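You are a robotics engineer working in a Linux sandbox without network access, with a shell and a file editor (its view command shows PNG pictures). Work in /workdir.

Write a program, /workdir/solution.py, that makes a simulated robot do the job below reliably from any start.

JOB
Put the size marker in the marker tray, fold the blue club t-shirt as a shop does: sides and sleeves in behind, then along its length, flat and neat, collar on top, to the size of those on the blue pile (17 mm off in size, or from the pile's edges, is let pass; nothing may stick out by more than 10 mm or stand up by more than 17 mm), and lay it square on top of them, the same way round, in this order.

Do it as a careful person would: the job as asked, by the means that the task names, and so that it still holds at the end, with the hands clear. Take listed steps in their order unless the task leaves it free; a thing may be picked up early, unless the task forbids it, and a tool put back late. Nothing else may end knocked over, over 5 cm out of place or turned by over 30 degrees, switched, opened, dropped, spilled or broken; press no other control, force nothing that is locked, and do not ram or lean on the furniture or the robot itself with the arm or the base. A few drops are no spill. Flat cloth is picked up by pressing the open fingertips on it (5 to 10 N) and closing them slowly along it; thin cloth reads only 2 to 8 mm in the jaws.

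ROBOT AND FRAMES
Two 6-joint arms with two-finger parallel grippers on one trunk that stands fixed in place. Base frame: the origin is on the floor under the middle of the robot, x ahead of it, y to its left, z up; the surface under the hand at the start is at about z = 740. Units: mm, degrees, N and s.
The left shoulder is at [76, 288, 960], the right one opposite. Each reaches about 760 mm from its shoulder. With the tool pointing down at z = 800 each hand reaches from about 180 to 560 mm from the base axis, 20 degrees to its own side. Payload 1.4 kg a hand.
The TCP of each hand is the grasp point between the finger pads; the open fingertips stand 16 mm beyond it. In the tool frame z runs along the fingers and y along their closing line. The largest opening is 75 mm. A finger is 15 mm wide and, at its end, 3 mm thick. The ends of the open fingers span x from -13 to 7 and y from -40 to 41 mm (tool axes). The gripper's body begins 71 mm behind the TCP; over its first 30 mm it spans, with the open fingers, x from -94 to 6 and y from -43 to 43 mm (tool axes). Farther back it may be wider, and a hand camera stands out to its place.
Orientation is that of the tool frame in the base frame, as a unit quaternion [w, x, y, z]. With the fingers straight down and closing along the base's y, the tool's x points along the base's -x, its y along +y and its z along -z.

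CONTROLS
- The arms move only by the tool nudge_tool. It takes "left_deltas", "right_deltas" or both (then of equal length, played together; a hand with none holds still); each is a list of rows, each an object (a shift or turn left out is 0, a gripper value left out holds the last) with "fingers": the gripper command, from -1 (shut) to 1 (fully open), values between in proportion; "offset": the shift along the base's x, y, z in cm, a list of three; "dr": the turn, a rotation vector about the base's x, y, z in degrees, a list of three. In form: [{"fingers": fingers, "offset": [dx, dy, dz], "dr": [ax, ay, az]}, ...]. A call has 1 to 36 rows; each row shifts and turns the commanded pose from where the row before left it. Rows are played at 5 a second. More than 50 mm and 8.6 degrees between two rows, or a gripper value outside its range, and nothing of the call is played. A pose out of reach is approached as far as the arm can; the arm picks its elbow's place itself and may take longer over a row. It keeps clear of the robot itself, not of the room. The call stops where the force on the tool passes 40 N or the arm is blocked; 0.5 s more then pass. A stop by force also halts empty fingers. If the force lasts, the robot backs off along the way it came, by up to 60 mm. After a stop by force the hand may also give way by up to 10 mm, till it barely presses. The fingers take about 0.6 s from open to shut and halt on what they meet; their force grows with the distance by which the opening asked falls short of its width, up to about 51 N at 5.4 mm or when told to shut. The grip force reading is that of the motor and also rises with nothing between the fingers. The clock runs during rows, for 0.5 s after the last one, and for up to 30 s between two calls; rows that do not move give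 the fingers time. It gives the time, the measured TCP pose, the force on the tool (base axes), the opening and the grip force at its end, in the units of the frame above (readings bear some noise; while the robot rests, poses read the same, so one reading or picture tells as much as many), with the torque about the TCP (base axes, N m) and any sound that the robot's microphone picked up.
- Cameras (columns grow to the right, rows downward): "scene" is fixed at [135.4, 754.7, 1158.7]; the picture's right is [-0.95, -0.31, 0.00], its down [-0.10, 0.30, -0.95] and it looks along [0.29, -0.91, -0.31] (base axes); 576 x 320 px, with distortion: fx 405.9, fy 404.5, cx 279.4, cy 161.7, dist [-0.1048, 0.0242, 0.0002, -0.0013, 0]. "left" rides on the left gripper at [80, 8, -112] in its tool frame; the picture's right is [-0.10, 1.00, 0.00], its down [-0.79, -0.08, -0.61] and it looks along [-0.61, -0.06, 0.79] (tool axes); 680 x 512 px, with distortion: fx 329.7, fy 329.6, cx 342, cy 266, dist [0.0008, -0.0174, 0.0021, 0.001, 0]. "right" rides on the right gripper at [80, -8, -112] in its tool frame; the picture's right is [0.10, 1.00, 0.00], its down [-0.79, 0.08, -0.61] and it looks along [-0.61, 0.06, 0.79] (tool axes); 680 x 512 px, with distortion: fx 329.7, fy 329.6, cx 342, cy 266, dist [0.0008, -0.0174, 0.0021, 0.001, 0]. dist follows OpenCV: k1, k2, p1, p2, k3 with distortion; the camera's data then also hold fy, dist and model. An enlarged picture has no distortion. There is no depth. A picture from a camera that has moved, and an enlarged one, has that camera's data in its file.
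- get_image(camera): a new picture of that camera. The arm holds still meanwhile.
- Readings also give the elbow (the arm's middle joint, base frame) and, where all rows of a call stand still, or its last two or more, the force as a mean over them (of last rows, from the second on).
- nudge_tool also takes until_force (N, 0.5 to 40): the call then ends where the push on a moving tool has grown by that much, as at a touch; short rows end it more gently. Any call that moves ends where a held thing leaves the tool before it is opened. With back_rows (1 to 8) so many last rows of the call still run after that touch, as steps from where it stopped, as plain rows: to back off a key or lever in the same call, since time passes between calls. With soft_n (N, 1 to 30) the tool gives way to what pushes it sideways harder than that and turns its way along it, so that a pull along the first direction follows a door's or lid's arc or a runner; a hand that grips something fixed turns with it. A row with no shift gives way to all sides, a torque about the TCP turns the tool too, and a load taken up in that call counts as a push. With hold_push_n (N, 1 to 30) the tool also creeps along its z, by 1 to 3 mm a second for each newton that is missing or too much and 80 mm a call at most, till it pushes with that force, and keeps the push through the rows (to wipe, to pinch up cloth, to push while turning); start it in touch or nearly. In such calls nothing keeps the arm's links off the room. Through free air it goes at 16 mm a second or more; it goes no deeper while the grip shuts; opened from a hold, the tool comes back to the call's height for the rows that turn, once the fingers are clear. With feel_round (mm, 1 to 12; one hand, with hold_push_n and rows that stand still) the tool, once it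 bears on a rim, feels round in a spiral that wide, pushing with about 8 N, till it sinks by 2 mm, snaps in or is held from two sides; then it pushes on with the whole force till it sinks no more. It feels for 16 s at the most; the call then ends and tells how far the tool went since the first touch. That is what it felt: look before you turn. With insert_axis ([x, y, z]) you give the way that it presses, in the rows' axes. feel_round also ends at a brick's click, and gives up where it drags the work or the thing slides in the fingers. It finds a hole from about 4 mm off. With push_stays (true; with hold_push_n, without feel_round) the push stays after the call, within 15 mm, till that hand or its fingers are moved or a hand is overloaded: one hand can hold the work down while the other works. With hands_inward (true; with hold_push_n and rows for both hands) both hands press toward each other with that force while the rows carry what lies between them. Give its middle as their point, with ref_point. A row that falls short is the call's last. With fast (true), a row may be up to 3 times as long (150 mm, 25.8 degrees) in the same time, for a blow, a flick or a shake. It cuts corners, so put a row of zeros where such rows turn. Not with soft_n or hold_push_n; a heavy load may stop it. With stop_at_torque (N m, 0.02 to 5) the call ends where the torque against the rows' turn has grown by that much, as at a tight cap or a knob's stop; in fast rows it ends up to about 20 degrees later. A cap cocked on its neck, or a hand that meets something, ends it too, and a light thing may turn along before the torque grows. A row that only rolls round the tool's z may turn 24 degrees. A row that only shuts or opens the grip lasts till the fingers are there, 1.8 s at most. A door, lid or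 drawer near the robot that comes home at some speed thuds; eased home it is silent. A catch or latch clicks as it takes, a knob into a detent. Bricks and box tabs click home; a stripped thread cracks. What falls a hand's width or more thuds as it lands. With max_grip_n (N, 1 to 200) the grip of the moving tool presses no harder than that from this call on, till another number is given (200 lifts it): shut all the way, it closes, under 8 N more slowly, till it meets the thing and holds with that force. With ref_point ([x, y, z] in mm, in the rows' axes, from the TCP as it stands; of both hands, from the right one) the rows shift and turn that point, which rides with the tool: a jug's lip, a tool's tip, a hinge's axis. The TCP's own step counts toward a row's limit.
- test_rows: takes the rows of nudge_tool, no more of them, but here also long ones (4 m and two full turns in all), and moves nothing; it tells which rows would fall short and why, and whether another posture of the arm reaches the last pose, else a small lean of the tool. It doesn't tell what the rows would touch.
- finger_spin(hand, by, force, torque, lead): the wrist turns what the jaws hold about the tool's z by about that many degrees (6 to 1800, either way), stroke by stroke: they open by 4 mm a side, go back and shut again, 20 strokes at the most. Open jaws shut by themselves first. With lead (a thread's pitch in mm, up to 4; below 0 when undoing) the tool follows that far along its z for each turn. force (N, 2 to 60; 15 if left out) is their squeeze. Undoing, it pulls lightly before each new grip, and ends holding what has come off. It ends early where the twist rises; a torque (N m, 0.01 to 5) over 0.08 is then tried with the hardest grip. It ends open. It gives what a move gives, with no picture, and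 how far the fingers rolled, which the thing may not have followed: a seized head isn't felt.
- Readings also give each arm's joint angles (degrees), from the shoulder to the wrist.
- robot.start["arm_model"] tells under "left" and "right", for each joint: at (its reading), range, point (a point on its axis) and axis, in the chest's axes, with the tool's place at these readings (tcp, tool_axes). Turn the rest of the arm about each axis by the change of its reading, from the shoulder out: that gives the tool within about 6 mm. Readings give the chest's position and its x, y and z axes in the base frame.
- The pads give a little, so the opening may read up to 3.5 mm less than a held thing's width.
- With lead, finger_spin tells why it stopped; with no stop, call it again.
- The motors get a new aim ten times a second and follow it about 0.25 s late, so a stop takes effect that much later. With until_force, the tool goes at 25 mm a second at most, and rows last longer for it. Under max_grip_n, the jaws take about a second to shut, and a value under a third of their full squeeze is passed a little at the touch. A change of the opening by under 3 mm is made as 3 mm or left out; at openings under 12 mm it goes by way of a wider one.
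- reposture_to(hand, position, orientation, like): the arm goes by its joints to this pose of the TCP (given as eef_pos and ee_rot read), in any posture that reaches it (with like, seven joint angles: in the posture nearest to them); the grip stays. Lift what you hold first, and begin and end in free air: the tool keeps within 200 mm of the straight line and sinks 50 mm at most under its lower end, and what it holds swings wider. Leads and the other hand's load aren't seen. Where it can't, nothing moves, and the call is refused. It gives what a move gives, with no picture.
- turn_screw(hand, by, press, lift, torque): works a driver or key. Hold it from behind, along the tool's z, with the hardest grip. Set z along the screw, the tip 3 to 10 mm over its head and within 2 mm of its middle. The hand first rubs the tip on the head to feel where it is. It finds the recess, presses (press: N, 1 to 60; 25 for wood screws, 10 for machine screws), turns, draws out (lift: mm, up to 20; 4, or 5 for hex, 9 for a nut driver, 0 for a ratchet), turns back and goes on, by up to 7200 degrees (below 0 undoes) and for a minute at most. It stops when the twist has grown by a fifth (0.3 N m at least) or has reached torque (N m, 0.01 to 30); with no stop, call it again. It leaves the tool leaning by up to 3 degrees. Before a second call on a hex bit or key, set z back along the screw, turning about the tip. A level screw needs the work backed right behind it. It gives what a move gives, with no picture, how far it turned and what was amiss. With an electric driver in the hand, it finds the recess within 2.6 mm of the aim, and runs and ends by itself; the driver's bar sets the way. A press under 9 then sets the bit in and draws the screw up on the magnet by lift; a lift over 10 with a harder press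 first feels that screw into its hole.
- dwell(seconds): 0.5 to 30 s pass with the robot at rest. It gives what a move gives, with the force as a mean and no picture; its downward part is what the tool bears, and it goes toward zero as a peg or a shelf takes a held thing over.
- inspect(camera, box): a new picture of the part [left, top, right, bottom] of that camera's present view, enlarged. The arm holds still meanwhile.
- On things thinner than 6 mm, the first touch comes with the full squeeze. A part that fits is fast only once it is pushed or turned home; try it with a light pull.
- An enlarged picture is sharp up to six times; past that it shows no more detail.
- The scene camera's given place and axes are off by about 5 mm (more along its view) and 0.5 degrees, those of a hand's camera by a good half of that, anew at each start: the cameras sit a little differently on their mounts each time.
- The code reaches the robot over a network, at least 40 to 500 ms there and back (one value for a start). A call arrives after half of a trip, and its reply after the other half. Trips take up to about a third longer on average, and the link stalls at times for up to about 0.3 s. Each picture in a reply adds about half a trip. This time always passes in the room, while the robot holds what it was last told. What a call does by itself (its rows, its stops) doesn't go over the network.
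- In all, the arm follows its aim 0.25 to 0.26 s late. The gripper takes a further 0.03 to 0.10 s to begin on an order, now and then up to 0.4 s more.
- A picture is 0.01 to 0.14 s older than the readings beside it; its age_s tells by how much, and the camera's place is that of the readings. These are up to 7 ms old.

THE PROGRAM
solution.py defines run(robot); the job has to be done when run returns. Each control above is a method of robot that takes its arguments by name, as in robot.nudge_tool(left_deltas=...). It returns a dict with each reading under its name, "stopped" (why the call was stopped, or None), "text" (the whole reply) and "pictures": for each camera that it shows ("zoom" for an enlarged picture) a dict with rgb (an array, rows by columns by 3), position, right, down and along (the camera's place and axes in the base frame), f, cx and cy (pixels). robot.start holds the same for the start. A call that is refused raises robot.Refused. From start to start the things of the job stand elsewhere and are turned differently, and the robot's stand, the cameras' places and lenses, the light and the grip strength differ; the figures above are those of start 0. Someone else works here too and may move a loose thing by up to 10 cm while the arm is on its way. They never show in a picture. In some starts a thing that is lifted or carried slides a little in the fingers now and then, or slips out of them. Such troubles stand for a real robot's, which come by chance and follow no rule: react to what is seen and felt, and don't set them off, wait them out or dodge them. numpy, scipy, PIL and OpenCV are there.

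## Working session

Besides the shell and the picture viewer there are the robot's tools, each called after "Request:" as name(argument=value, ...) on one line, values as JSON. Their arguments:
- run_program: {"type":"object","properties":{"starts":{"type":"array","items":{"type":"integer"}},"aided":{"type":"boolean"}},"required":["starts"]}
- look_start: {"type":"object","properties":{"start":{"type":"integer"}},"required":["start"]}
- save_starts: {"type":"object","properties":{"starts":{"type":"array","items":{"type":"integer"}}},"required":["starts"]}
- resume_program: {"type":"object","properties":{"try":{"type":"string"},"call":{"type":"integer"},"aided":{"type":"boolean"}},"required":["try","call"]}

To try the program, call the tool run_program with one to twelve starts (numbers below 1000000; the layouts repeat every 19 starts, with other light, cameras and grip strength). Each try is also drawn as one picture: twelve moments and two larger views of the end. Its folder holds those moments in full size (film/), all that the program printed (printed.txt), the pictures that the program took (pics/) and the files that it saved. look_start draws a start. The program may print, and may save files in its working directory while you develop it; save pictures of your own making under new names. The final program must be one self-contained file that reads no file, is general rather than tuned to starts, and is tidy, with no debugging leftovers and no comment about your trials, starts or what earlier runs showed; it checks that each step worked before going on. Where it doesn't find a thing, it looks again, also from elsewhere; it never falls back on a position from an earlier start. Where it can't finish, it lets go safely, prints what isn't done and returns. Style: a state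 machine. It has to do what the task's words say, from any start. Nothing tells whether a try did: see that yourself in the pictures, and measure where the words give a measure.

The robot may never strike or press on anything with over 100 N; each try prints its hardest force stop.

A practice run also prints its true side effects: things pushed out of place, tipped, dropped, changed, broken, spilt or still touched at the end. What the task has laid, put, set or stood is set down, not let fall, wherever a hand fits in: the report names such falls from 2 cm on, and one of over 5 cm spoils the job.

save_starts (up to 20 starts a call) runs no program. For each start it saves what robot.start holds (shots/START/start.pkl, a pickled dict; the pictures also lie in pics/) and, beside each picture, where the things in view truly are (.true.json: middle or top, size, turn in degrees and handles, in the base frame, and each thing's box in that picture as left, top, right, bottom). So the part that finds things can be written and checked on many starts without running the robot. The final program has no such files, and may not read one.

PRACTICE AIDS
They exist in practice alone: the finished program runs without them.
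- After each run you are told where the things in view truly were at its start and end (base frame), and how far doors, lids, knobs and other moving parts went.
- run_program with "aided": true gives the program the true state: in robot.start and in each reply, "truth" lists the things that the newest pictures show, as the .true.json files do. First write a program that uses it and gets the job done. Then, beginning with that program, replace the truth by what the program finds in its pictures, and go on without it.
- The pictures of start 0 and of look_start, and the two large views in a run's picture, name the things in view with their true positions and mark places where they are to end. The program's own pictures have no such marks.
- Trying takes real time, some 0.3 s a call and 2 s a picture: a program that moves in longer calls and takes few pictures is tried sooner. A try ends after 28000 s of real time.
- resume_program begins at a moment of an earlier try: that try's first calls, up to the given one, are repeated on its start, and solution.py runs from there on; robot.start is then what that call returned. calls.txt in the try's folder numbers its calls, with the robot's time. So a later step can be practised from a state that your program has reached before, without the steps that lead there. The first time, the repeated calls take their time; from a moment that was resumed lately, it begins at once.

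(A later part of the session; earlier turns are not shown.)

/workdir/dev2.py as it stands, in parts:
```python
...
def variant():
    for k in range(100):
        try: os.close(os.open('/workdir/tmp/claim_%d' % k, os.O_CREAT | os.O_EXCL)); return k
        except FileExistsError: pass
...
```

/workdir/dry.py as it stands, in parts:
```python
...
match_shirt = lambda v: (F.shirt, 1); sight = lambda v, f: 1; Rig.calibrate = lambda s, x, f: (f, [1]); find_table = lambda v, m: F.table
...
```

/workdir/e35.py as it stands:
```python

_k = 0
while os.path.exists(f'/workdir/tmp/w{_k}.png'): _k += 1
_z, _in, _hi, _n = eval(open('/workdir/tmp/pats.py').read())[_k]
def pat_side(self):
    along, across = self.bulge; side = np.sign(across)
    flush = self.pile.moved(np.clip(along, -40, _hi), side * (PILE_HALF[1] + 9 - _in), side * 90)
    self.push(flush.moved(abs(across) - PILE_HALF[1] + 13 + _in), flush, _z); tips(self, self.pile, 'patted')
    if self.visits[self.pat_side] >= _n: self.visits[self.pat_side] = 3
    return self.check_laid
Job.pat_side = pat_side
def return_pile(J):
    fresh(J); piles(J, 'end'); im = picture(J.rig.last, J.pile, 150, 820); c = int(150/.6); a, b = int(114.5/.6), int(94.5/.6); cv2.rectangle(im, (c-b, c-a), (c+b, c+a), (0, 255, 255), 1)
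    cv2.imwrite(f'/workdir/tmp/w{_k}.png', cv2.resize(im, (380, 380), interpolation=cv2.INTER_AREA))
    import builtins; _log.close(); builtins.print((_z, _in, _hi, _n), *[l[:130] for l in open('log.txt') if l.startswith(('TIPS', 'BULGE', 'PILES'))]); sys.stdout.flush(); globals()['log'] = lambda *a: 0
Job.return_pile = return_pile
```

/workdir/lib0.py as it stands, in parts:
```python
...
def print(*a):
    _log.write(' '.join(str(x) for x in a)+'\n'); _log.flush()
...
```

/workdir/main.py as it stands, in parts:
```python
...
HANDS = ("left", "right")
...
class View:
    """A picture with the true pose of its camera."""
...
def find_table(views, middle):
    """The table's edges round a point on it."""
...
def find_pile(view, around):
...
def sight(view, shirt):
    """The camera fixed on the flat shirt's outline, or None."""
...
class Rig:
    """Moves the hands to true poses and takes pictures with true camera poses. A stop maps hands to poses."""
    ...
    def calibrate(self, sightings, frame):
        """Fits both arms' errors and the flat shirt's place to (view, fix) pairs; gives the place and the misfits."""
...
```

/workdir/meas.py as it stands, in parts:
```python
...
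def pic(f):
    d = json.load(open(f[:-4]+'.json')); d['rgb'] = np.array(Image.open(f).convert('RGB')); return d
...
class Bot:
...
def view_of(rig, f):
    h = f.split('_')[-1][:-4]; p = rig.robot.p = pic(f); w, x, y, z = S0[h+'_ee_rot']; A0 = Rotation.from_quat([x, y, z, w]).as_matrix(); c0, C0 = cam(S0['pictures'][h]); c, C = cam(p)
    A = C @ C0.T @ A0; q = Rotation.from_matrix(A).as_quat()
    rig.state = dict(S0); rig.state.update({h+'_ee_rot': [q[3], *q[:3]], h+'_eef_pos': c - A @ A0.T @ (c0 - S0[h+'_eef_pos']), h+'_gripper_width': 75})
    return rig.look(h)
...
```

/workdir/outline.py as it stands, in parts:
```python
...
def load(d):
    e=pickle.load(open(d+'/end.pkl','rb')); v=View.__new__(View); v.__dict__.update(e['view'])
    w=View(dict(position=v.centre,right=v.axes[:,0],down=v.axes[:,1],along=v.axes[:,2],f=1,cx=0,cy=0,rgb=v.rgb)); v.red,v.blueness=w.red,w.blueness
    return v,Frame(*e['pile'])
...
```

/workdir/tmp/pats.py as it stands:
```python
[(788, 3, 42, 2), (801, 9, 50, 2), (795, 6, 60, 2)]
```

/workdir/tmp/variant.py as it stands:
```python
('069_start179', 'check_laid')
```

```bash
cd /workdir && cat > flare2.py <<'E'
import pickle, glob, numpy as np, cv2, warnings, re
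warnings.simplefilter('ignore')
D = [pickle.load(open(f, 'rb')) for f in sorted(glob.glob('/workdir/tmp/flare/*.pkl'))]
for d in D:
    d['W'] = np.nanmax(d['l'][3:]) + np.nanmax(d['r'][3:]); d['W0'] = d['l'][0]+d['r'][0]; d['n'] = int(d['name'].split('start')[1])
D.sort(key=lambda d: d['W'])
f = lambda a: ' '.join('  .' if np.isnan(x) else f'{x:3.0f}' for x in a)
if __name__ == '__main__':
    for d in D[:12]+D[-22:]:
        print(d['name'][:3], f"{d['n']:3d} lay{d['n']%19:2d} W {d['W']:.0f} W0 {d['W0']:.0f} | stripL {f(d['strip'][0])} R {f(d['strip'][1])} | L {f(d['l'])} R {f(d['r'])}")
    W = np.array([d['W'] for d in D]); print('W', np.nanmean(W), np.nanstd(W), np.sort(W).round())
    feats = {f'{"LR"[i]}{s}': np.array([d['strip'][i][k] for d in D]) for i in (0, 1) for k, s in enumerate((-205, -120, -21, 60, 120, 170))}
    feats.update({f'W{s}': feats[f'L{s}']+feats[f'R{s}'] for s in (-205, -120, -21, 60, 120, 170)}); feats['W0'] = np.array([d['W0'] for d in D])
    feats['yaw'] = np.array([d['shirt'][0][2] for d in D]); feats['pyaw'] = np.array([d['pile'][2] for d in D]); feats['py'] = np.array([d['pile'][1] for d in D]); feats['px'] = np.array([d['pile'][0] for d in D])
    for k, v in feats.items():
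        m = np.isfinite(v) & np.isfinite(W); print(f'{k:6s} mean {v[m].mean():6.1f} sd {v[m].std():4.1f} corr {np.corrcoef(v[m], W[m])[0,1]:5.2f} slope {np.polyfit(v[m], W[m], 1)[0]:5.2f}')
E
python3 flare2.py
```

```text
054 247 lay 0 W 178 W0 173 | stripL  91  90  91  88  86  85 R  85  83  80  79  81  81 | L  88  86  88  88  87 R  85  87  90  89  90
050 232 lay 4 W 178 W0 170 | stripL 108 101  96  92  88  85 R  82  78  75  77  78  77 | L  87  85  86  89  89 R  84  86  88  89  88
054 245 lay17 W 178 W0 177 | stripL  77  92  92  89  87  85 R  82  87  84  80  79  78 | L  90  86  86  87  84 R  87  89  91  91   .
059 186 lay15 W 180 W0 164 | stripL  85  91  90  90  88  86 R  78  80  76  74  73  74 | L  81  82  82  84  83 R  83  85  89  93  96
059 176 lay 5 W 180 W0 173 | stripL  75  90  91  89  90  88 R  88  88  84  80  80  78 | L  81  80  82  83  82 R  92  90  92  97   .
054 239 lay11 W 180 W0 166 | stripL  85  91  91  89  87  85 R  87  81  78  78  80  80 | L  83  81  82  85  85 R  83  89  92  95   .
059 188 lay17 W 181 W0 166 | stripL  89  94  93  87  87  86 R  82  81  77  78  79  78 | L  83  84  86  92  91 R  83  86  88  90   .
050 228 lay 0 W 183 W0 174 | stripL  88  89  92  90  91  90 R  78  86  81  78  78  77 | L  88  86  89  92  93 R  87  88  89  90  88
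050 226 lay17 W 184 W0 173 | stripL  71  84  88  87  89  88 R  91  90  86  82  82  81 | L  88  87  87  90  88 R  85  89  90  94   .
069 176 lay 5 W 184 W0 174 | stripL  77  90  90  88  88  87 R  84  88  83  80  80  79 | L  81  79  81  86  85 R  93  93  96  97  98
059 180 lay 9 W 186 W0 176 | stripL  91  97  94  91  88  86 R  81  86  81  79  80  79 | L  88  85  88  94  95 R  88  89  89  91  90
054 243 lay15 W 186 W0 171 | stripL  89  94  91  86  85  83 R  81  82  80  78  79  80 | L  84  84  84  88  90 R  87  90  92  96  96
074 252 lay 5 W 194 W0 179 | stripL  75  91  91  89  88  87 R  80  88  82  79  79  81 | L  90  93  97 102 102 R  89  91  95  92  87
074 259 lay12 W 195 W0 181 | stripL  92  91  86  83  80  75 R  90  89  84  83  84  88 | L  92  97 100 102  99 R  89  91  95  93  90
073 190 lay 0 W 195 W0 181 | stripL  90  89  88  86  84  82 R  92  94  90  91  93  91 | L  92  95  96 101  98 R  89  89  90  92  95
069 185 lay14 W 196 W0 178 | stripL  84  86  86  86  85  81 R  94  92  86  86  88  89 | L  89  90  91  95  92 R  89  93  97  98 101
073 195 lay 5 W 196 W0 171 | stripL  85  91  92  89  91  89 R  88  86  78  76  76  74 | L  84  86  91  97  99 R  86  89  95  97  92
069 186 lay15 W 197 W0 166 | stripL  79  90  92  89  89  87 R  77  82  76  75  75  76 | L  84  84  89  95  94 R  82  89  93  98 101
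075 263 lay16 W 198 W0 196 | stripL  83  93  94  89  89  88 R  87  88  82  79  80  80 | L  97  98 100 101  97 R  99 100 103  97  83
075 271 lay 5 W 198 W0 176 | stripL  74  88  91  88  89  87 R  86  91  86  82  81  81 | L  87  91  99 108 101 R  89  91  94  90  87
074 253 lay 6 W 199 W0 193 | stripL  86  93  92  89  87  85 R  81  87  83  82  83  85 | L  92  92  96 100  98 R 101 102 107  99  96
075 262 lay15 W 199 W0 169 | stripL  86  94  94  92  88  85 R  79  80  74  75  78  79 | L  86  86  88  94  97 R  84  86  91  98 102
074 261 lay14 W 201 W0 185 | stripL  93  94  92  89  87  80 R  82  79  79  80  81  83 | L  96  99 102 109 104 R  90  94  97  92  85
074 260 lay13 W 201 W0 183 | stripL  74  87  87  86  85  83 R  90  98  94  93  93  92 | L  93  94 102 107  99 R  90  90  92  94   .
074 258 lay11 W 201 W0 174 | stripL  89  95  95  90  91  88 R  84  83  80  78  79  80 | L  89  93  98 106 106 R  85  87  92  96   .
069 181 lay10 W 202 W0 180 | stripL  80  91  91  89  87  85 R  83  91  83  81  81  79 | L  91  93 102 110 110 R  89  91  94  91  92
073 188 lay17 W 202 W0 182 | stripL  73  88  89  86  86  83 R  87  95  92  92  94  90 | L  94  90  92  95  92 R  88  93  99 107   .
075 273 lay 7 W 203 W0 181 | stripL  95  95  94  92  90  87 R  88  87  81  80  81  78 | L  92  93 101 107  90 R  89  87  91  94  96
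075 272 lay 6 W 203 W0 190 | stripL  93  93  88  83  79  75 R  91  92  89  88  90  93 | L  96 101 106 108 105 R  94  96 101  95  80
075 266 lay 0 W 207 W0 177 | stripL  89  91  94  92  92  90 R  88  90  84  79  77  76 | L  89  93  99 109 111 R  88  90  93  93  96
069 179 lay 8 W 208 W0 174 | stripL  79  81  85  88  89  90 R  97  95  88  83  85  83 | L  83  87  93 100 101 R  91  92  96 101 107
069 196 lay 6 W 209 W0 nan | stripL  70  86  87  87  87  87 R  83  90  84  83  83  82 | L  87  86  92 100  98 R   .  99 104 109 109
074 256 lay 9 W 210 W0 173 | stripL  79  90  92  89  90  87 R  85  88  83  79  79  78 | L  90  92  98 103  97 R  83  88  95 102 106
075 267 lay 1 W 214 W0 172 | stripL  90  90  92  90  90  88 R  92  89  84  80  79  77 | L  90  92  96 105 110 R  83  88  95 101 104
W 192.21126883146025 8.104327324893672 [176. 178. 178. 178. 180. 180. 180. 180. 181. 183. 183. 184. 184. 184.
 186. 186. 186. 186. 186. 187. 187. 187. 188. 188. 188. 188. 188. 189.
 189. 189. 189. 189. 189. 189. 189. 190. 190. 190. 190. 191. 191. 191.
 192. 192. 192. 192. 193. 193. 194. 194. 194. 194. 194. 194. 195. 195.
 195. 196. 196. 197. 197. 198. 198. 198. 199. 199. 200. 200. 201. 201.
 201. 202. 202. 202. 202. 203. 203. 205. 207. 208. 209. 210. 214.  nan]
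L-205  mean   84.0 sd  7.6 corr -0.01 slope -0.01
L-120  mean   90.8 sd  4.4 corr -0.02 slope -0.04
L-21   mean   90.6 sd  3.3 corr  0.03 slope  0.06
L60    mean   88.5 sd  2.4 corr -0.01 slope -0.04
L120   mean   87.6 sd  2.7 corr  0.01 slope  0.03
L170   mean   85.6 sd  3.5 corr -0.03 slope -0.06
R-205  mean   84.7 sd  5.9 corr  0.18 slope  0.24
R-120  mean   87.3 sd  5.3 corr  0.27 slope  0.41
R-21   mean   83.0 sd  4.9 corr  0.23 slope  0.38
R60    mean   81.5 sd  5.0 corr  0.20 slope  0.33
R120   mean   82.2 sd  5.3 corr  0.20 slope  0.30
R170   mean   81.6 sd  5.3 corr  0.21 slope  0.33
W-205  mean  168.7 sd  9.0 corr  0.10 slope  0.09
W-120  mean  178.1 sd  4.3 corr  0.31 slope  0.58
W-21   mean  173.6 sd  4.2 corr  0.29 slope  0.55
W60    mean  170.0 sd  3.9 corr  0.25 slope  0.52
W120   mean  169.8 sd  4.2 corr  0.26 slope  0.49
W170   mean  167.1 sd  4.1 corr  0.25 slope  0.50
W0     mean  176.4 sd  6.7 corr  0.45 slope  0.53
yaw    mean    1.4 sd  1.5 corr -0.10 slope -0.57
pyaw   mean   -0.2 sd  7.4 corr -0.29 slope -0.31
py     mean -251.0 sd 35.0 corr  0.31 slope  0.07
px     mean  329.3 sd 22.6 corr -0.02 slope -0.01
```

```bash
cd /workdir && python3 - <<'E'
from flare2 import *
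import collections
D=[d for d in D if np.isfinite(d['W'])]
for r in sorted({d['name'][:3] for d in D}):
    S=[d for d in D if d['name'][:3]==r]; W=np.array([d['W'] for d in S]); print(r, f'{W.mean():.1f} {W.std():.1f}', 'L', np.nanmean([d['l'] for d in S],0).round(), 'R', np.nanmean([d['r'] for d in S],0).round(), np.sort(W).round())
for k in range(19):
    S=[d for d in D if d['n']%19==k]; print(k, 'pyaw %.0f'%S[0]['pile'][2], 'pile', np.round(S[0]['pile'][:2]), sorted(round(d['W']) for d in S))
E
diff <(sed -n '/the job/,$p' keep/solution_050.py) <(sed -n '/--- the job/,$p' solution.py) | head -150
```

```text
050 189.9 6.9 L [87. 88. 91. 95. 93.] R [87. 89. 92. 94. 94.] [178. 183. 184. 188. 189. 189. 189. 190. 190. 197. 202. 202.]
054 188.2 6.8 L [88. 86. 88. 90. 88.] R [88. 91. 94. 96. 96.] [178. 178. 180. 186. 187. 189. 189. 189. 191. 192. 198. 200.]
059 190.0 7.8 L [88. 88. 90. 94. 91.] R [89. 90. 93. 95. 96.] [180. 180. 181. 186. 189. 191. 192. 193. 194. 200. 205.]
069 195.6 7.1 L [85. 86. 90. 95. 93.] R [ 89.  92.  96.  99. 101.] [184. 189. 190. 190. 194. 194. 195. 196. 197. 202. 208. 209.]
073 190.4 7.0 L [92. 91. 93. 96. 95.] R [86. 89. 92. 93. 91.] [176. 180. 187. 188. 188. 191. 193. 194. 194. 195. 196. 202.]
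074 195.2 7.2 L [ 91.  92.  96. 100.  98.] R [88. 90. 93. 94. 93.] [184. 186. 188. 192. 192. 194. 195. 199. 201. 201. 201. 210.]
075 196.0 9.6 L [89. 91. 94. 99. 96.] R [88. 90. 94. 94. 92.] [183. 186. 186. 187. 188. 198. 198. 199. 203. 203. 207. 214.]
0 pyaw 1 pile [ 330. -220.] [178, 183, 189, 192, 195, 207]
1 pyaw 13 pile [ 342. -247.] [188, 189, 190, 214]
2 pyaw -3 pile [ 298. -211.] [188, 189, 191, 192, 195, 202]
3 pyaw -2 pile [ 343. -262.] [186, 188, 189, 194]
4 pyaw 3 pile [ 378. -298.] [178, 183, 184, 187]
5 pyaw 4 pile [ 303. -231.] [180, 184, 188, 194, 196, 198]
6 pyaw -10 pile [ 314. -201.] [193, 199, 202, 203, 209]
7 pyaw -5 pile [ 351. -213.] [190, 192, 193, 197, 203, 205]
8 pyaw -9 pile [ 303. -329.] [180, 186, 189, 191, 208]
9 pyaw 5 pile [ 336. -262.] [186, 188, 190, 194, 210]
10 pyaw -8 pile [ 334. -252.] [191, 192, 194, 202]
11 pyaw 9 pile [ 332. -284.] [176, 180, 201]
12 pyaw -16 pile [ 343. -242.] [195, 200]
13 pyaw 1 pile [ 296. -257.] [187, 190, 201]
14 pyaw -13 pile [ 374. -257.] [189, 196, 200, 201]
15 pyaw 0 pile [ 314. -278.] [180, 186, 197, 199]
16 pyaw -0 pile [ 326. -208.] [189, 194, 198]
17 pyaw 9 pile [ 323. -281.] [178, 181, 184, 187, 194, 202]
18 pyaw 13 pile [ 335. -286.] [186, 189, 198]
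23,25c23,26
< LAYING = [(138, 1025, 1, 0), (138, 975, 1, 0), (72, 970, 1, 0), (8, 937, 0.7, 0.2), (-53, 880, 0.2, 0.7),
<           (-84, 840, 0, 1), (-95, 822, 0, 1)]
< LEAVING = [(-15, 30), (-12, 60), (-5, 93)]  # the way off the fold from there: mm along the pile and up
---
> LAYING = [(140, 1025, 1, 0), (140, 975, 1, 0), (76, 970, 1, 0), (12, 937, 0.7, 0.2), (-49, 880, 0.2, 0.7),
>           (-80, 840, 0, 1), (-91, 822, 0, 1)]
> WIPE = 36.0      # how far the opened fingers go on from there, to lay the pinched ridge down
> LET_PASS = 17.0  # how far the laid shirt may be off in size, or from the pile's edges
45a47
>         self.bulge = None    # where the laid shirt's sides reach out farthest, along and across the pile
49a52
>                          self.wipe_fold: self.withdraw, self.pat_side: self.check_laid,
55a59
>                 self.rig.let_go()
65c69
<         if self.overhang > 17:
---
>         if self.overhang > LET_PASS:
368c372
<         x = pile.x + max(0, STAND[0] + 40 - min(pile.at(LAYING[-1][0], side * USUAL_ACROSS)[0] for side in (1, -1)))
---
>         x = pile.x + max(0, STAND[0] + 44 - min(pile.at(LAYING[-1][0], side * USUAL_ACROSS)[0] for side in (1, -1)))
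394c398
<         aside = line.local((left + right) / 2)[1] + 5
---
>         aside = line.local((left + right) / 2)[1] + 8
402a407,418
>         return self.wipe_fold
> 
>     def shifted(self, along, up):
>         """The stop with both hands so far along the pile and up from where they are, and a little farther apart."""
>         return self.rig.eased({hand: Pose(Frame(*tip[:2], self.pile.yaw).at(along, 2 * SIDE[hand], tip[2] + up), axes)
>                                for hand, (tip, axes) in self.rig.poses().items()}, (4, 10, 6), self.pile.yaw)
> 
>     def wipe_fold(self):
>         """Lays the pinched ridge down with the far fingers, as far as the stand leaves them room."""
>         room = min(pose.tip[0] for pose in self.rig.poses().values()) - STAND[0] - 18
>         wipe = np.clip(room, 10, WIPE)
>         self.rig.move([self.shifted(-wipe / 2, 0), self.shifted(-wipe, 2)], step=16)
407,408c423
<         rig, yaw = self.rig, self.pile.yaw
<         if min(pose.tip[2] for pose in rig.poses().values()) > FREE_Z - 5:
---
>         if min(pose.tip[2] for pose in self.rig.poses().values()) > FREE_Z - 5:
410,412c425
<         stops = [{hand: Pose(Frame(*tip[:2], yaw).at(along, 3 * SIDE[hand], tip[2] + up), axes)
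<                   for hand, (tip, axes) in rig.poses().items()} for along, up in LEAVING]
<         rig.move([rig.eased(stop, (4, 10, 6), yaw) for stop in stops], step=18)
---
>         self.rig.move([self.shifted(2, 30), self.shifted(16, 60), self.shifted(30, 90)], step=18)
414a428,429
>     # Squaring the pile
> 
421,422c436,439
<         else:
<             self.to_do, self.overhang = [], overhang(view, self.pile)
---
>             return self.return_pile
>         self.to_do, self.overhang, self.bulge = [], overhang(view, self.pile), bulge(view, self.pile)
>         if abs(self.bulge[1]) > PILE_HALF[1] + LET_PASS / 2 and self.visits[self.pat_side] < 2:
>             return self.pat_side
425,430c442,445
<     def return_pile(self):
<         """Pushes the pile back to where it was, with the flat of the open fingers."""
<         rig, pile, home = self.rig, self.pile, self.pile_home._replace(x=self.pile.x)
<         if pile.y - home.y < 18:
<             rig.park("right")
<             return None
---
>     def push(self, first, last, z):
>         """Pushes from one place to another with the flat of the open fingers; the places point away from the pile."""
>         def at(place, height):
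>             return {"right": Pose(place.at(0, 0, height), tool_axes(place.yaw))}
432,433c447,459
<         def beside(frame, gap, z):
<             return {"right": Pose(frame.at(0, PILE_HALF[1] + gap, z), tool_axes(frame.yaw + 93))}
---
>         rig = self.rig
>         rig.travel(rig.eased(at(first, FREE_Z)))
>         rig.move([rig.eased(at(first, z + 25))])
>         rig.move([rig.eased(at(first, z))], step=12)
>         rig.move([at(last, z)], step=6)
>         rig.move([rig.eased(at(last.moved(30), height)) for height in (z + 5, FREE_Z)], step=20)
> 
>     def pat_side(self):
>         """Pushes a bulge of the laid shirt in, a little past the pile's edge because it springs back."""
>         along, across = self.bulge
>         edge = self.pile.moved(np.clip(along, -40, 50), np.sign(across) * PILE_HALF[1], np.sign(across) * 90)
>         self.push(edge.moved(abs(across) - PILE_HALF[1] + 22), edge, PILE_Z - 1)
>         return self.check_laid
435,439c461,467
<         rig.travel(beside(pile, 35, FREE_Z))
<         rig.move([beside(pile, 35, 775)])
<         rig.move([beside(pile, 35, 750)], step=12)
<         rig.move([beside(pile, 8, 750), beside(home, -4, 750)], step=6)
<         rig.move([beside(home, 30, 755), rig.eased(beside(home, 30, FREE_Z))], step=20)
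---
>     def return_pile(self):
>         """Pushes the pile back to where it was, at least once if it was drawn aside."""
>         pile, home = self.pile, self.pile_home._replace(x=self.pile.x)
>         if pile.y - home.y < (18 if self.visits[self.check_pile] else 7):
>             self.rig.park("right")
>             return None
>         self.push(pile.moved(0, PILE_HALF[1] + 35, 93), home.moved(0, PILE_HALF[1] - 4, 93), TABLE_Z + 10)
```

```bash
cd /workdir && python3 - <<'E'
from flare2 import *
import re
A={d['n']:d for d in D if d['name'][:3]=='059'}; B={d['n']:d for d in D if d['name'][:3]=='069'}
for n in sorted(A):
    print(n, f"W {A[n]['W']:.0f} -> {B[n]['W']:.0f}")
    for d in (A[n],B[n]):
        t=open(f"runs/{d['name']}/log.txt").read()
        print('    ', re.findall(r'PINCH.*',t)[-1][6:], '|', re.findall(r'TIPS laid (.*)',t)[-1][:150] if 'TIPS laid' in t else '')
E
cat e34.py; grep -n "dwell\|get_image" runs/075_start267/calls.txt | tail -12; sed -n '149,170p' runs/075_start267/calls.txt | tr '\n' ';'
```

```text
171 W 192 -> 189
     ([-23, 69], [-15, 57], 7.6) ([-19, -56], [-16, -56], 7.2) | own [80, 57, 76, -33, 29, 63, 53, 24] neck [105, -17] top 837.0 mid 816.0 corners [99, -97, 101, 81, -106, 85, -107, -81]
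     ([-23, 69], [-17, 58], 7.6) ([-19, -55], [-17, -56], 7.6) | own [79, 47, 80, -31, 30, 60, 51, 15] neck [104, -12] top 838.0 mid 815.0 corners [102, -92, 94, 87, -120, 78, -117, -76]
173 W 189 -> 195
     ([-21, 69], [-14, 54], 7.0) ([-21, -66], [-19, -64], 7.4) | own [77, 44, 65, -20, 36, 54, 45, 10] neck [108, -9] top 837.0 mid 816.0 corners [101, 81, -112, 80, -114, -91, 102, -96]
     ([-21, 66], [-16, 52], 7.3) ([-21, -55], [-18, -55], 8.3) | own [79, 37, 67, -22, 27, 52, 18, -8] neck [90, -15] top 837.0 mid 815.0 corners [80, 93, -117, 78, -124, -88, 82, -97]
176 W 180 -> 184
     ([-22, 69], [-13, 53], 6.7) ([-20, -58], [-14, -58], 7.0) | own [72, 38, 70, -7, 28, 52, 43, 21] neck [100, -19] top 840.0 mid 817.0 corners [96, -98, 93, 75, -118, 75, -113, -90]
     ([-22, 69], [-13, 53], 7.0) ([-20, -58], [-14, -58], 7.6) | own [71, 40, 70, -39, 19, 56, 47, 9] neck [96, -16] top 837.0 mid 816.0 corners [92, -96, 88, 81, -119, 78, -122, -89]
178 W 205 -> 190
     ([-22, 73], [-15, 58], 6.8) ([-20, -59], [-17, -57], 6.8) | own [69, 92, 64, -33, 27, 64, 45, 9] neck [101, -18] top 846.0 mid 816.0 corners [91, 92, -104, 88, -109, -91, 94, -98]
     ([-22, 71], [-15, 54], 6.8) ([-20, -58], [-17, -57], 7.6) | own [68, 42, 61, -57, 24, 46, 43, -1] neck [97, -28] top 840.0 mid 817.0 corners [91, 80, -116, 79, -109, -89, 95, -97]
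179 W 191 -> 208
     ([-23, 62], [-14, 46], 7.2) ([-19, -61], [-14, -62], 7.7) | own [82, 45, 76, -31, 42, 52, 52, 16] neck [107, -13] top 836.0 mid 815.0 corners [96, 87, -109, 80, -113, -82, 98, -98]
     ([-23, 65], [-16, 50], 7.8) ([-19, -62], [-16, -66], 6.0) | own [82, 64, 45, -19, 41, 47, 62, -10] neck [98, -21] top 841.0 mid 817.0 corners [85, 106, -114, 75, -121, -90, 90, -108]
180 W 186 -> 194
     ([-21, 73], [-11, 59], 6.4) ([-21, -56], [-20, -57], 7.6) | own [77, 34, 78, -38, 31, 63, 49, 10] neck [103, -1] top 838.0 mid 817.0 corners [107, -79, 91, 96, -108, 85, -112, -87]
     ([-21, 75], [-12, 59], 5.1) ([-21, -57], [-18, -56], 6.2) | own [71, 52, 83, -67, 26, 61, 46, 10] neck [102, -20] top 836.0 mid 816.0 corners [95, -99, 98, 78, -117, 87, -113, -84]
181 W 194 -> 202
     ([-21, 74], [-15, 62], 6.9) ([-21, -53], [-21, -53], 7.6) | own [72, 71, 76, -21, 31, 67, 48, 8] neck [103, -14] top 840.0 mid 816.0 corners [85, 101, -117, 85, -110, -85, 97, -93]
     ([-22, 69], [-18, 58], 7.2) ([-20, -60], [-19, -61], 7.3) | own [72, 47, 78, -32, 36, 63, 69, -3] neck [104, -10] top 838.0 mid 814.0 corners [79, 118, -122, 79, -113, -84, 103, -84]
184 W nan -> 190
     ([-22, 70], [-19, 57], 6.0) ([-20, -60], [-17, -60], 6.2) | own [67, 37, 83, -35, 32, 50, 57, 17] neck [103, -27] top 839.0 mid 817.0 corners [98, -94, 89, 86, -112, 88, -110, -84]
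     ([-21, 72], [-14, 58], 7.7) ([-21, -58], [-17, -57], 7.2) | own [71, 32, 86, -54, 30, 61, 49, 17] neck [98, -10] top 835.0 mid 816.0 corners [96, -95, 91, 89, -112, 84, -113, -84]
185 W 200 -> 196
     ([-19, 64], [-15, 51], 8.2) ([-23, -69], [-21, -70], 8.4) | own [81, 56, 72, -22, 35, 44, 49, 19] neck [102, -9] top 839.0 mid 816.0 corners [93, 100, -110, 86, -114, -86, 94, -96]
     ([-21, 65], [-16, 51], 8.4) ([-21, -63], [-17, -63], 7.7) | own [80, 38, 77, -37, 32, 55, 51, 7] neck [100, -11] top 839.0 mid 816.0 corners [90, 97, -114, 83, -121, -80, 87, -100]
186 W 180 -> 197
     ([-21, 70], [-17, 57], 6.3) ([-21, -49], [-16, -50], 7.7) | own [75, 33, 73, -18, 19, 17, 9, 34] neck [98, -20] top 840.0 mid 817.0 corners [98, -91, 94, 76, -117, 75, -115, -83]
     ([-21, 71], [-14, 55], 6.3) ([-21, -51], [-15, -51], 7.0) | own [66, 16, 72, -30, 29, 61, 55, -29] neck [92, -25] top 836.0 mid 815.0 corners [81, 96, -118, 82, -127, -77, 85, -102]
188 W 181 -> 194
     ([-20, 72], [-15, 55], 7.0) ([-22, -52], [-17, -52], 6.5) | own [80, 32, 80, -29, 25, 68, 51, 13] neck [95, -20] top 840.0 mid 818.0 corners [97, -88, 88, 90, -108, 81, -108, -80]
     ([-21, 67], [-16, 55], 7.7) ([-21, -63], [-19, -63], 7.5) | 
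196 W 193 -> 209
     ([-22, 66], [-18, 52], 7.8) ([-20, -67], [-19, -67], 7.2) | own [75, 55, 72, -18, 33, 48, 47, 22] neck [107, -6] top 842.0 mid 817.0 corners [95, 93, -111, 82, -103, -89, 106, -83]
     ([-22, 66], [-15, 52], 7.8) ([-20, -60], [-18, -61], 7.8) | own [67, 34, 77, -31, 47, 36, 61, 11] neck [99, -19] top 836.0 mid 815.0 corners [85, 101, -117, 84, -120, -88, 90, -105]

import re
def survey(J):
    run_dir, first = eval(open('/workdir/tmp/variant.py').read()); rig = J.rig
    L = open(f'/workdir/runs/{run_dir}/log.txt').read().split('\n'); num = lambda s: np.array([float(x) for x in re.findall(r'-?\d+\.?\d*', s)])
    i = max(i for i, l in enumerate(L) if l.startswith('SURVEY')); s = num(L[i]); S = Frame(*s[:3]); T = Frame(*(s[:3]-num(L[i+1])))
    J.mine = lambda p: S.world(T.local(np.array(p, float))); J.dyaw = S.yaw-T.yaw
    rig.arms['left'].errors, rig.arms['right'].errors, rig.table = s[-36:-18], s[-18:], Table(*s[3:7])
    hang = [i for i, x in enumerate(L) if 'TIPS hang' in x][0]; P = [Frame(*num(l)[:3]) for l in L[:hang] if l.startswith('SEEK pile')]
    J.pile, J.pile_home = P[-1], P[1]; J.robot.first['folded club t-shirt'] = {'centre': [*P[1][:2], 0]}
    if first == 'wipe_fold': rig.release(HANDS, 26)
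    return getattr(J, first)
Job.survey = survey
144:144 299.6 s get_image
146:146 307.0 s dwell
147:147 307.4 s get_image
148:148 307.8 s get_image
162:162 356.0 s dwell
163:163 356.3 s get_image
171:171 375.1 s dwell
172:172 375.3 s get_image
180:180 393.6 s dwell
181:181 393.9 s get_image
188:188 413.6 s dwell
189:189 413.8 s get_image
149 312.0 s nudge_tool;150 313.2 s nudge_tool;151 314.6 s nudge_tool;152 324.0 s nudge_tool;153 328.1 s nudge_tool;154 331.5 s nudge_tool;155 336.9 s nudge_tool;156 339.2 s nudge_tool;157 340.6 s nudge_tool;158 342.4 s nudge_tool;159 344.4 s nudge_tool;160 349.0 s nudge_tool;161 354.3 s nudge_tool;162 356.0 s dwell;163 356.3 s get_image;164 360.6 s nudge_tool;165 361.8 s nudge_tool;166 363.2 s nudge_tool;167 365.4 s nudge_tool;168 367.6 s nudge_tool;169 368.6 s nudge_tool;170 373.2 s nudge_tool;
```

```bash
cd /workdir
cat > prep.py <<'E'
# prep.py RUNDIR 'own corners at start' : state of a clean run just before the lift -> tmp/prep_<RUNDIR>.pkl
import sys
exec(open('/workdir/meas.py').read().split("def one")[0])
d = '/workdir/runs/'+sys.argv[1]
fs = sorted(f for f in glob.glob(d+'/pics/*.png') if f.endswith(('left.png', 'right.png')) and '/000_' not in f); rig = Rig(Bot())
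V = [view_of(rig, f) for f in fs[:14]]; frame, _ = match_shirt(V[:2]+[View(pic(d+'/pics/000_scene.png'))]); S = []
for v, f in zip(V, fs):
    v = view_of(rig, f)
    if fix := sight(v, frame): S.append((v, fix)); frame, _ = rig.calibrate(S, frame)
frame, _ = rig.calibrate(S[2:], frame)
table = find_table([view_of(rig, f) for f in fs[2:16]], frame)
last = max(i for i, f in enumerate(fs) if f.endswith('left.png') and pic(f)['position'][2] > 1000)
before = view_of(rig, fs[last-1]); F = next(p for k in (0, 100, 200) if (p := find_pile(before, before.centre + [k, 0, 0])))
fl = pickle.load(open(f'/workdir/tmp/flare/{sys.argv[1]}.pkl', 'rb'))
out = dict(errors={h: rig.arms[h].errors for h in HANDS}, table=tuple(table), pile=tuple(F), flat=tuple(frame), shirt=fl['shirt'], own=eval(sys.argv[2]))
pickle.dump(out, open(f'/workdir/tmp/prep_{sys.argv[1]}.pkl', 'wb')); print(out)
E
python3 prep.py 075_start267 '[[184.0, 307.0, 742.0], [215.0, -25.0, 742.0], [568.0, -78.0, 743.0], [521.0, 424.0, 743.0]]'; sed -n '90,140p' dev2.py; cat dry.py | head -60
```

```text
{'errors': {'left': array([-0.09995948,  0.38027814,  0.11561226, -3.18380985, -0.57179361,
       -3.71150652, -6.29047058,  1.0728883 ,  3.59295172,  0.05921087,
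       -1.18582025, -0.06100645,  3.47252587, -3.19467892,  2.22990446,
       -0.04243855, -0.07676426,  0.05546117]), 'right': array([-0.02392946,  0.70026781,  0.16001166,  2.47388788, -1.52404399,
        1.00087111, 14.29047058, -1.0728883 ,  6.38627424,  0.09921371,
       -1.21057541,  0.06090845,  0.46199906, -0.5392543 , -2.48217441,
        0.10746706, -0.41576245,  0.01582662])}, 'table': (np.float64(174.58023097574954), np.float64(880.5802309757496), np.float64(-457.00015905675684), np.float64(496.99984094324316)), 'pile': (np.float64(340.5300705374038), np.float64(-244.85192073522666), np.float64(12.570155776961792)), 'flat': (np.float64(428.58023097574954), np.float64(156.99984094324319), np.float64(4.893272771625315)), 'shirt': ((np.float64(474.53000670286616), np.float64(30.030148940289564), np.float64(-0.057137029584435894)), array([[ 90.07410821,  89.99687465],
       [-86.98331728,  83.62993788]])), 'own': [[184.0, 307.0, 742.0], [215.0, -25.0, 742.0], [568.0, -78.0, 743.0], [521.0, 424.0, 743.0]]}
@after(Job, 'corrected')
def _(J, r, stop, views): log('  hover', *[r[h].tip[:2]-stop[h].tip[:2] for h in r])
@after(Rig, 'lower')
def _(rig, r, stop, *a): log('  lowered', *[rig.pose(h).tip-stop[h].tip for h in stop])
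@after(Job, 'pinch_up')
def _(J, r, stop, *a): log('PINCH', *[(I(J.shirt.frame.local(stop[h].tip)), I(J.shirt.frame.local(p)), J.rig.opening(h)) for h, p in zip(HANDS, r)])
@after(Rig, 'carry')
def _(rig, r, stops, *a):
    J = rig.robot.job
    if 'left' in stops[0] and rig.pose('left').tip[2] > 1000 and hasattr(J, 'mine'):
        l, r = rig.pose('left').tip, rig.pose('right').tip; tips(J, Frame(*(l+r)[:2]/2, bearing(l-r)-90), 'hang')
@after(Job, 'withdraw')
def _(J, r):
    if hasattr(J, 'mine') and r == J.check_laid: tips(J, J.pile, 'laid')
def end_views(J):
    F = J.pile
    rig = J.rig; top = rig.last; P = rig.eased({'left': Pose(F.at(0, 215, 850), tool_axes(F.yaw-90, 55, F.yaw-90))}); v = rig.look_from(P)[0]; rig.last = top
    u = v.project(np.array([F.at(0, 60, 810)]))[0]; x, y = int(np.clip(u[0], 170, 510)), int(np.clip(u[1], 80, 430))
    im = J.robot.inspect(camera='left', box=[x-170, y-80, x+170, y+80])['pictures']['zoom']['rgb']; cv2.imwrite('s6.png', (255*(np.asarray(im)/255.)**.55).astype(np.uint8)[::-1, ::-1, ::-1]); rig.park('left')
    if hasattr(J, 'mine'): fresh(J); F = frame_of(J, J.robot.piles[0]); tips(J, F, 'end'); piles(J, 'end')
    im = picture(J.rig.last, F, 170, 820); c = int(170/.6); a, b = int(114.5/.6), int(94.5/.6); cv2.rectangle(im, (c-b, c-a), (c+b, c+a), (0, 255, 255), 1); cv2.imwrite('v6.png', im)
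    v = J.rig.last[0]; pickle.dump(dict(view={k: x for k, x in v.__dict__.items() if k not in ('red', 'blueness')}, pile=tuple(F)), open('end.pkl', 'wb'))
@after(Job, 'check_laid')
def _(J, r):
    if J.visits[J.check_laid] == 1: v5 = picture(J.rig.last, J.pile, 170, 820); c = int(170/.6); a, b = int(114.5/.6), int(94.5/.6); cv2.rectangle(v5, (c-b, c-a), (c+b, c+a), (0, 255, 255), 1); cv2.imwrite('v5.png', v5)
    log('OVERHANG', round(overhang(J.rig.last[0], J.pile)), round(match(J.rig.last, View.cloth, LAID, 20, LAID_Z, J.pile, 120, 3, J.pile.yaw+np.arange(-12, 13, 3))[1], 2)); log('BULGE', J.bulge)
@after(Job, 'pat_side')
def _(J, r):
    if hasattr(J, 'mine'): tips(J, J.pile, 'patted')
_return_pile = Job.return_pile
def return_pile(J):
    if J.visits[J.return_pile] == 1: J.rig.park('right'); end_views(J)
    return _return_pile(J)
Job.return_pile = return_pile
@after(Job, 'return_pile')
def _(J, r):
    if r is None and hasattr(J, 'mine'): fresh(J); tips(J, frame_of(J, J.robot.piles[0]), 'last'); piles(J, 'last')
VARIANTS = [{}]
def run(robot):
    spy = Spy(robot); V = VARIANTS[variant() % len(VARIANTS)]; globals().update(V); log('KIND', ' '.join(f'{k[:6]}={v}' for k, v in V.items() if not isinstance(v, (list, dict)))); spy.job = J = Job(spy)
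    try: J.run()
    except Exception: log('CRASH', traceback.format_exc())
# kinematic dry run of main.py on the 19 layouts with the finders replaced by truth: typos and clearances per state
import sys, os, pickle, json, time, numpy as np
exec(open('/workdir/main.py').read())
np.set_printoptions(precision=0, suppress=True, linewidth=200)
TRAYS=[(555,-275),(555,-275),(505,-275),(555,-325),(605,-375),(505,-275),(505,-275),(555,-325),(555,-525),(555,-325),(555,-325),(555,-325),(555,-325),(505,-325),(605,-375),(555,-325),(555,-275),(555,-325),(555,-325)]
def shirt_truth(sh):
    c=np.array(sh['own_corners'])[:,:2]; v=(c[0]-c[1])+(c[3]-c[2]); return Frame(*c.mean(0),bearing(v)-90).moved(226-173.5)
class Fake:
    class Refused(Exception): pass
    def __init__(s, i):
        s.start = pickle.load(open(f'/workdir/shots/{i}/start.pkl', 'rb')); s.st = {k: v for k, v in s.start.items() if k != 'pictures'}; s.st['text'] = ''; s.st['stopped'] = None
        T = [o for c in ['scene', 'left', 'right'] for o in json.load(open(f'/workdir/shots/{i}/pics/000_{c}.true.json'))['things']]
        fr = lambda n: (lambda o: Frame(*o['centre'][:2], o['yaw']+90))(max([o for o in T if o['name']==n], key=lambda o: o['centre'][2]))
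        s.pile, s.marker, s.tray = fr('folded club t-shirt'), fr('size marker'), Frame(*TRAYS[i], 0); s.shirt = shirt_truth([o for o in T if o['name']=='blue club t-shirt'][0])
        x, y = TRAYS[i]; s.table = Table(x-380, x+320, y-175, y+775); s.worst = {}; s.rows = 0; s.calls = 0; s.probe = Rig(s); s.probe.table = s.table; s.probe.state = s.st
    def nudge_tool(s, **kw):
        hs = [h for h in HANDS if h+'_deltas' in kw]; n = len(kw[hs[0]+'_deltas']); assert 1 <= n <= 36 and all(len(kw[h+'_deltas']) == n for h in hs); s.rows += n; s.calls += 1
        for k in range(n):
            for h in hs:
                r = kw[h+'_deltas'][k]; assert np.linalg.norm(r.get('offset', [0])) <= 5 and np.linalg.norm(r.get('dr', [0])) <= 8.6
                s.st[h+'_eef_pos'] = np.add(s.st[h+'_eef_pos'], 10*np.array(r.get('offset', [0, 0, 0])))
                w, x, y, z = s.st[h+'_ee_rot']; q = (Rotation.from_rotvec(np.radians(r.get('dr', [0, 0, 0])))*Rotation.from_quat([x, y, z, w])).as_quat(); s.st[h+'_ee_rot'] = [q[3], *q[:3]]
                if 'fingers' in r: s.st[h+'_gripper_width'] = max(38 if s.tag == 'move_marker' else 6, (r['fingers']+1)*37.5)
            P = s.probe.poses(); B = {h: s.probe.arms[h].balls(P[h]) for h in HANDS}; A = np.vstack([b[7:] for b in B.values()]); x, y, z, r = A.T
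            m = np.array([s.probe.arms[h].joints(s.probe.reading(h))[1].min() for h in HANDS]+[gap_between(*B.values()), gap_to_corner(np.c_[x, abs(y), z]-STAND, r), (y-r).min()-s.table.right, gap_to_corner(np.c_[s.table.near+150-x, s.table.left-y], r)])
            s.worst[s.tag] = np.minimum(s.worst.get(s.tag, 999), m)
        return dict(s.st)
    def dwell(s, **kw): return dict(s.st)
    def get_image(s, camera): return {'pictures': {camera: s.start['pictures'][camera]}}
def tagged(name):
    f = getattr(Job, name)
    def g(self): self.robot.tag = name; r = f(self); F.pile = self.pile or F.pile; return r
    g.__name__ = name; setattr(Job, name, g)
for n in os.environ.get('STATES', 'survey find_pile_and_tray move_marker check_marker turn_shirt fold_side check_sides turn_strip make_room lay_on_pile wipe_fold withdraw check_laid pat_side return_pile check_pile').split():
    if hasattr(Job, n): tagged(n)
match_shirt = lambda v: (F.shirt, 1); sight = lambda v, f: 1; Rig.calibrate = lambda s, x, f: (f, [1]); find_table = lambda v, m: F.table
overhang = lambda v, p: 0; BUL = [];  bulge = lambda v, p: np.array([(60, -112), (60, 112), (0, 0)][J.visits[J.pat_side]]); find_laid = find_pile = lambda v, a, yaw=0: F.pile; find_tray = lambda v, a: F.tray
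find_marker = lambda v, a, z, reach=0: (F.tray if F.tag == 'check_marker' else F.marker)
fit_edges = lambda e, shape, sh, *a, **k: (Shirt(sh.frame, np.array(sh.folds, float).reshape(-1, 2)), np.zeros(500))
if os.path.exists('/workdir/dry_patch.py'): exec(open('/workdir/dry_patch.py').read())
for i in (map(int, sys.argv[1].split(',')) if len(sys.argv) > 1 else range(19)):
    F = Fake(i); t = time.time(); p0 = F.pile; J = Job(F); J.run()
    print('==', i, 'calls', F.calls, 'rows', F.rows, 'cpu', round(time.time()-t), 'room', J.visits[J.make_room], getattr(J, 'note', ''), *[f'{k}{v}' for k, v in F.worst.items() if (v < [1, 1, 6, 10, 5, 0]).any()], flush=True)
```

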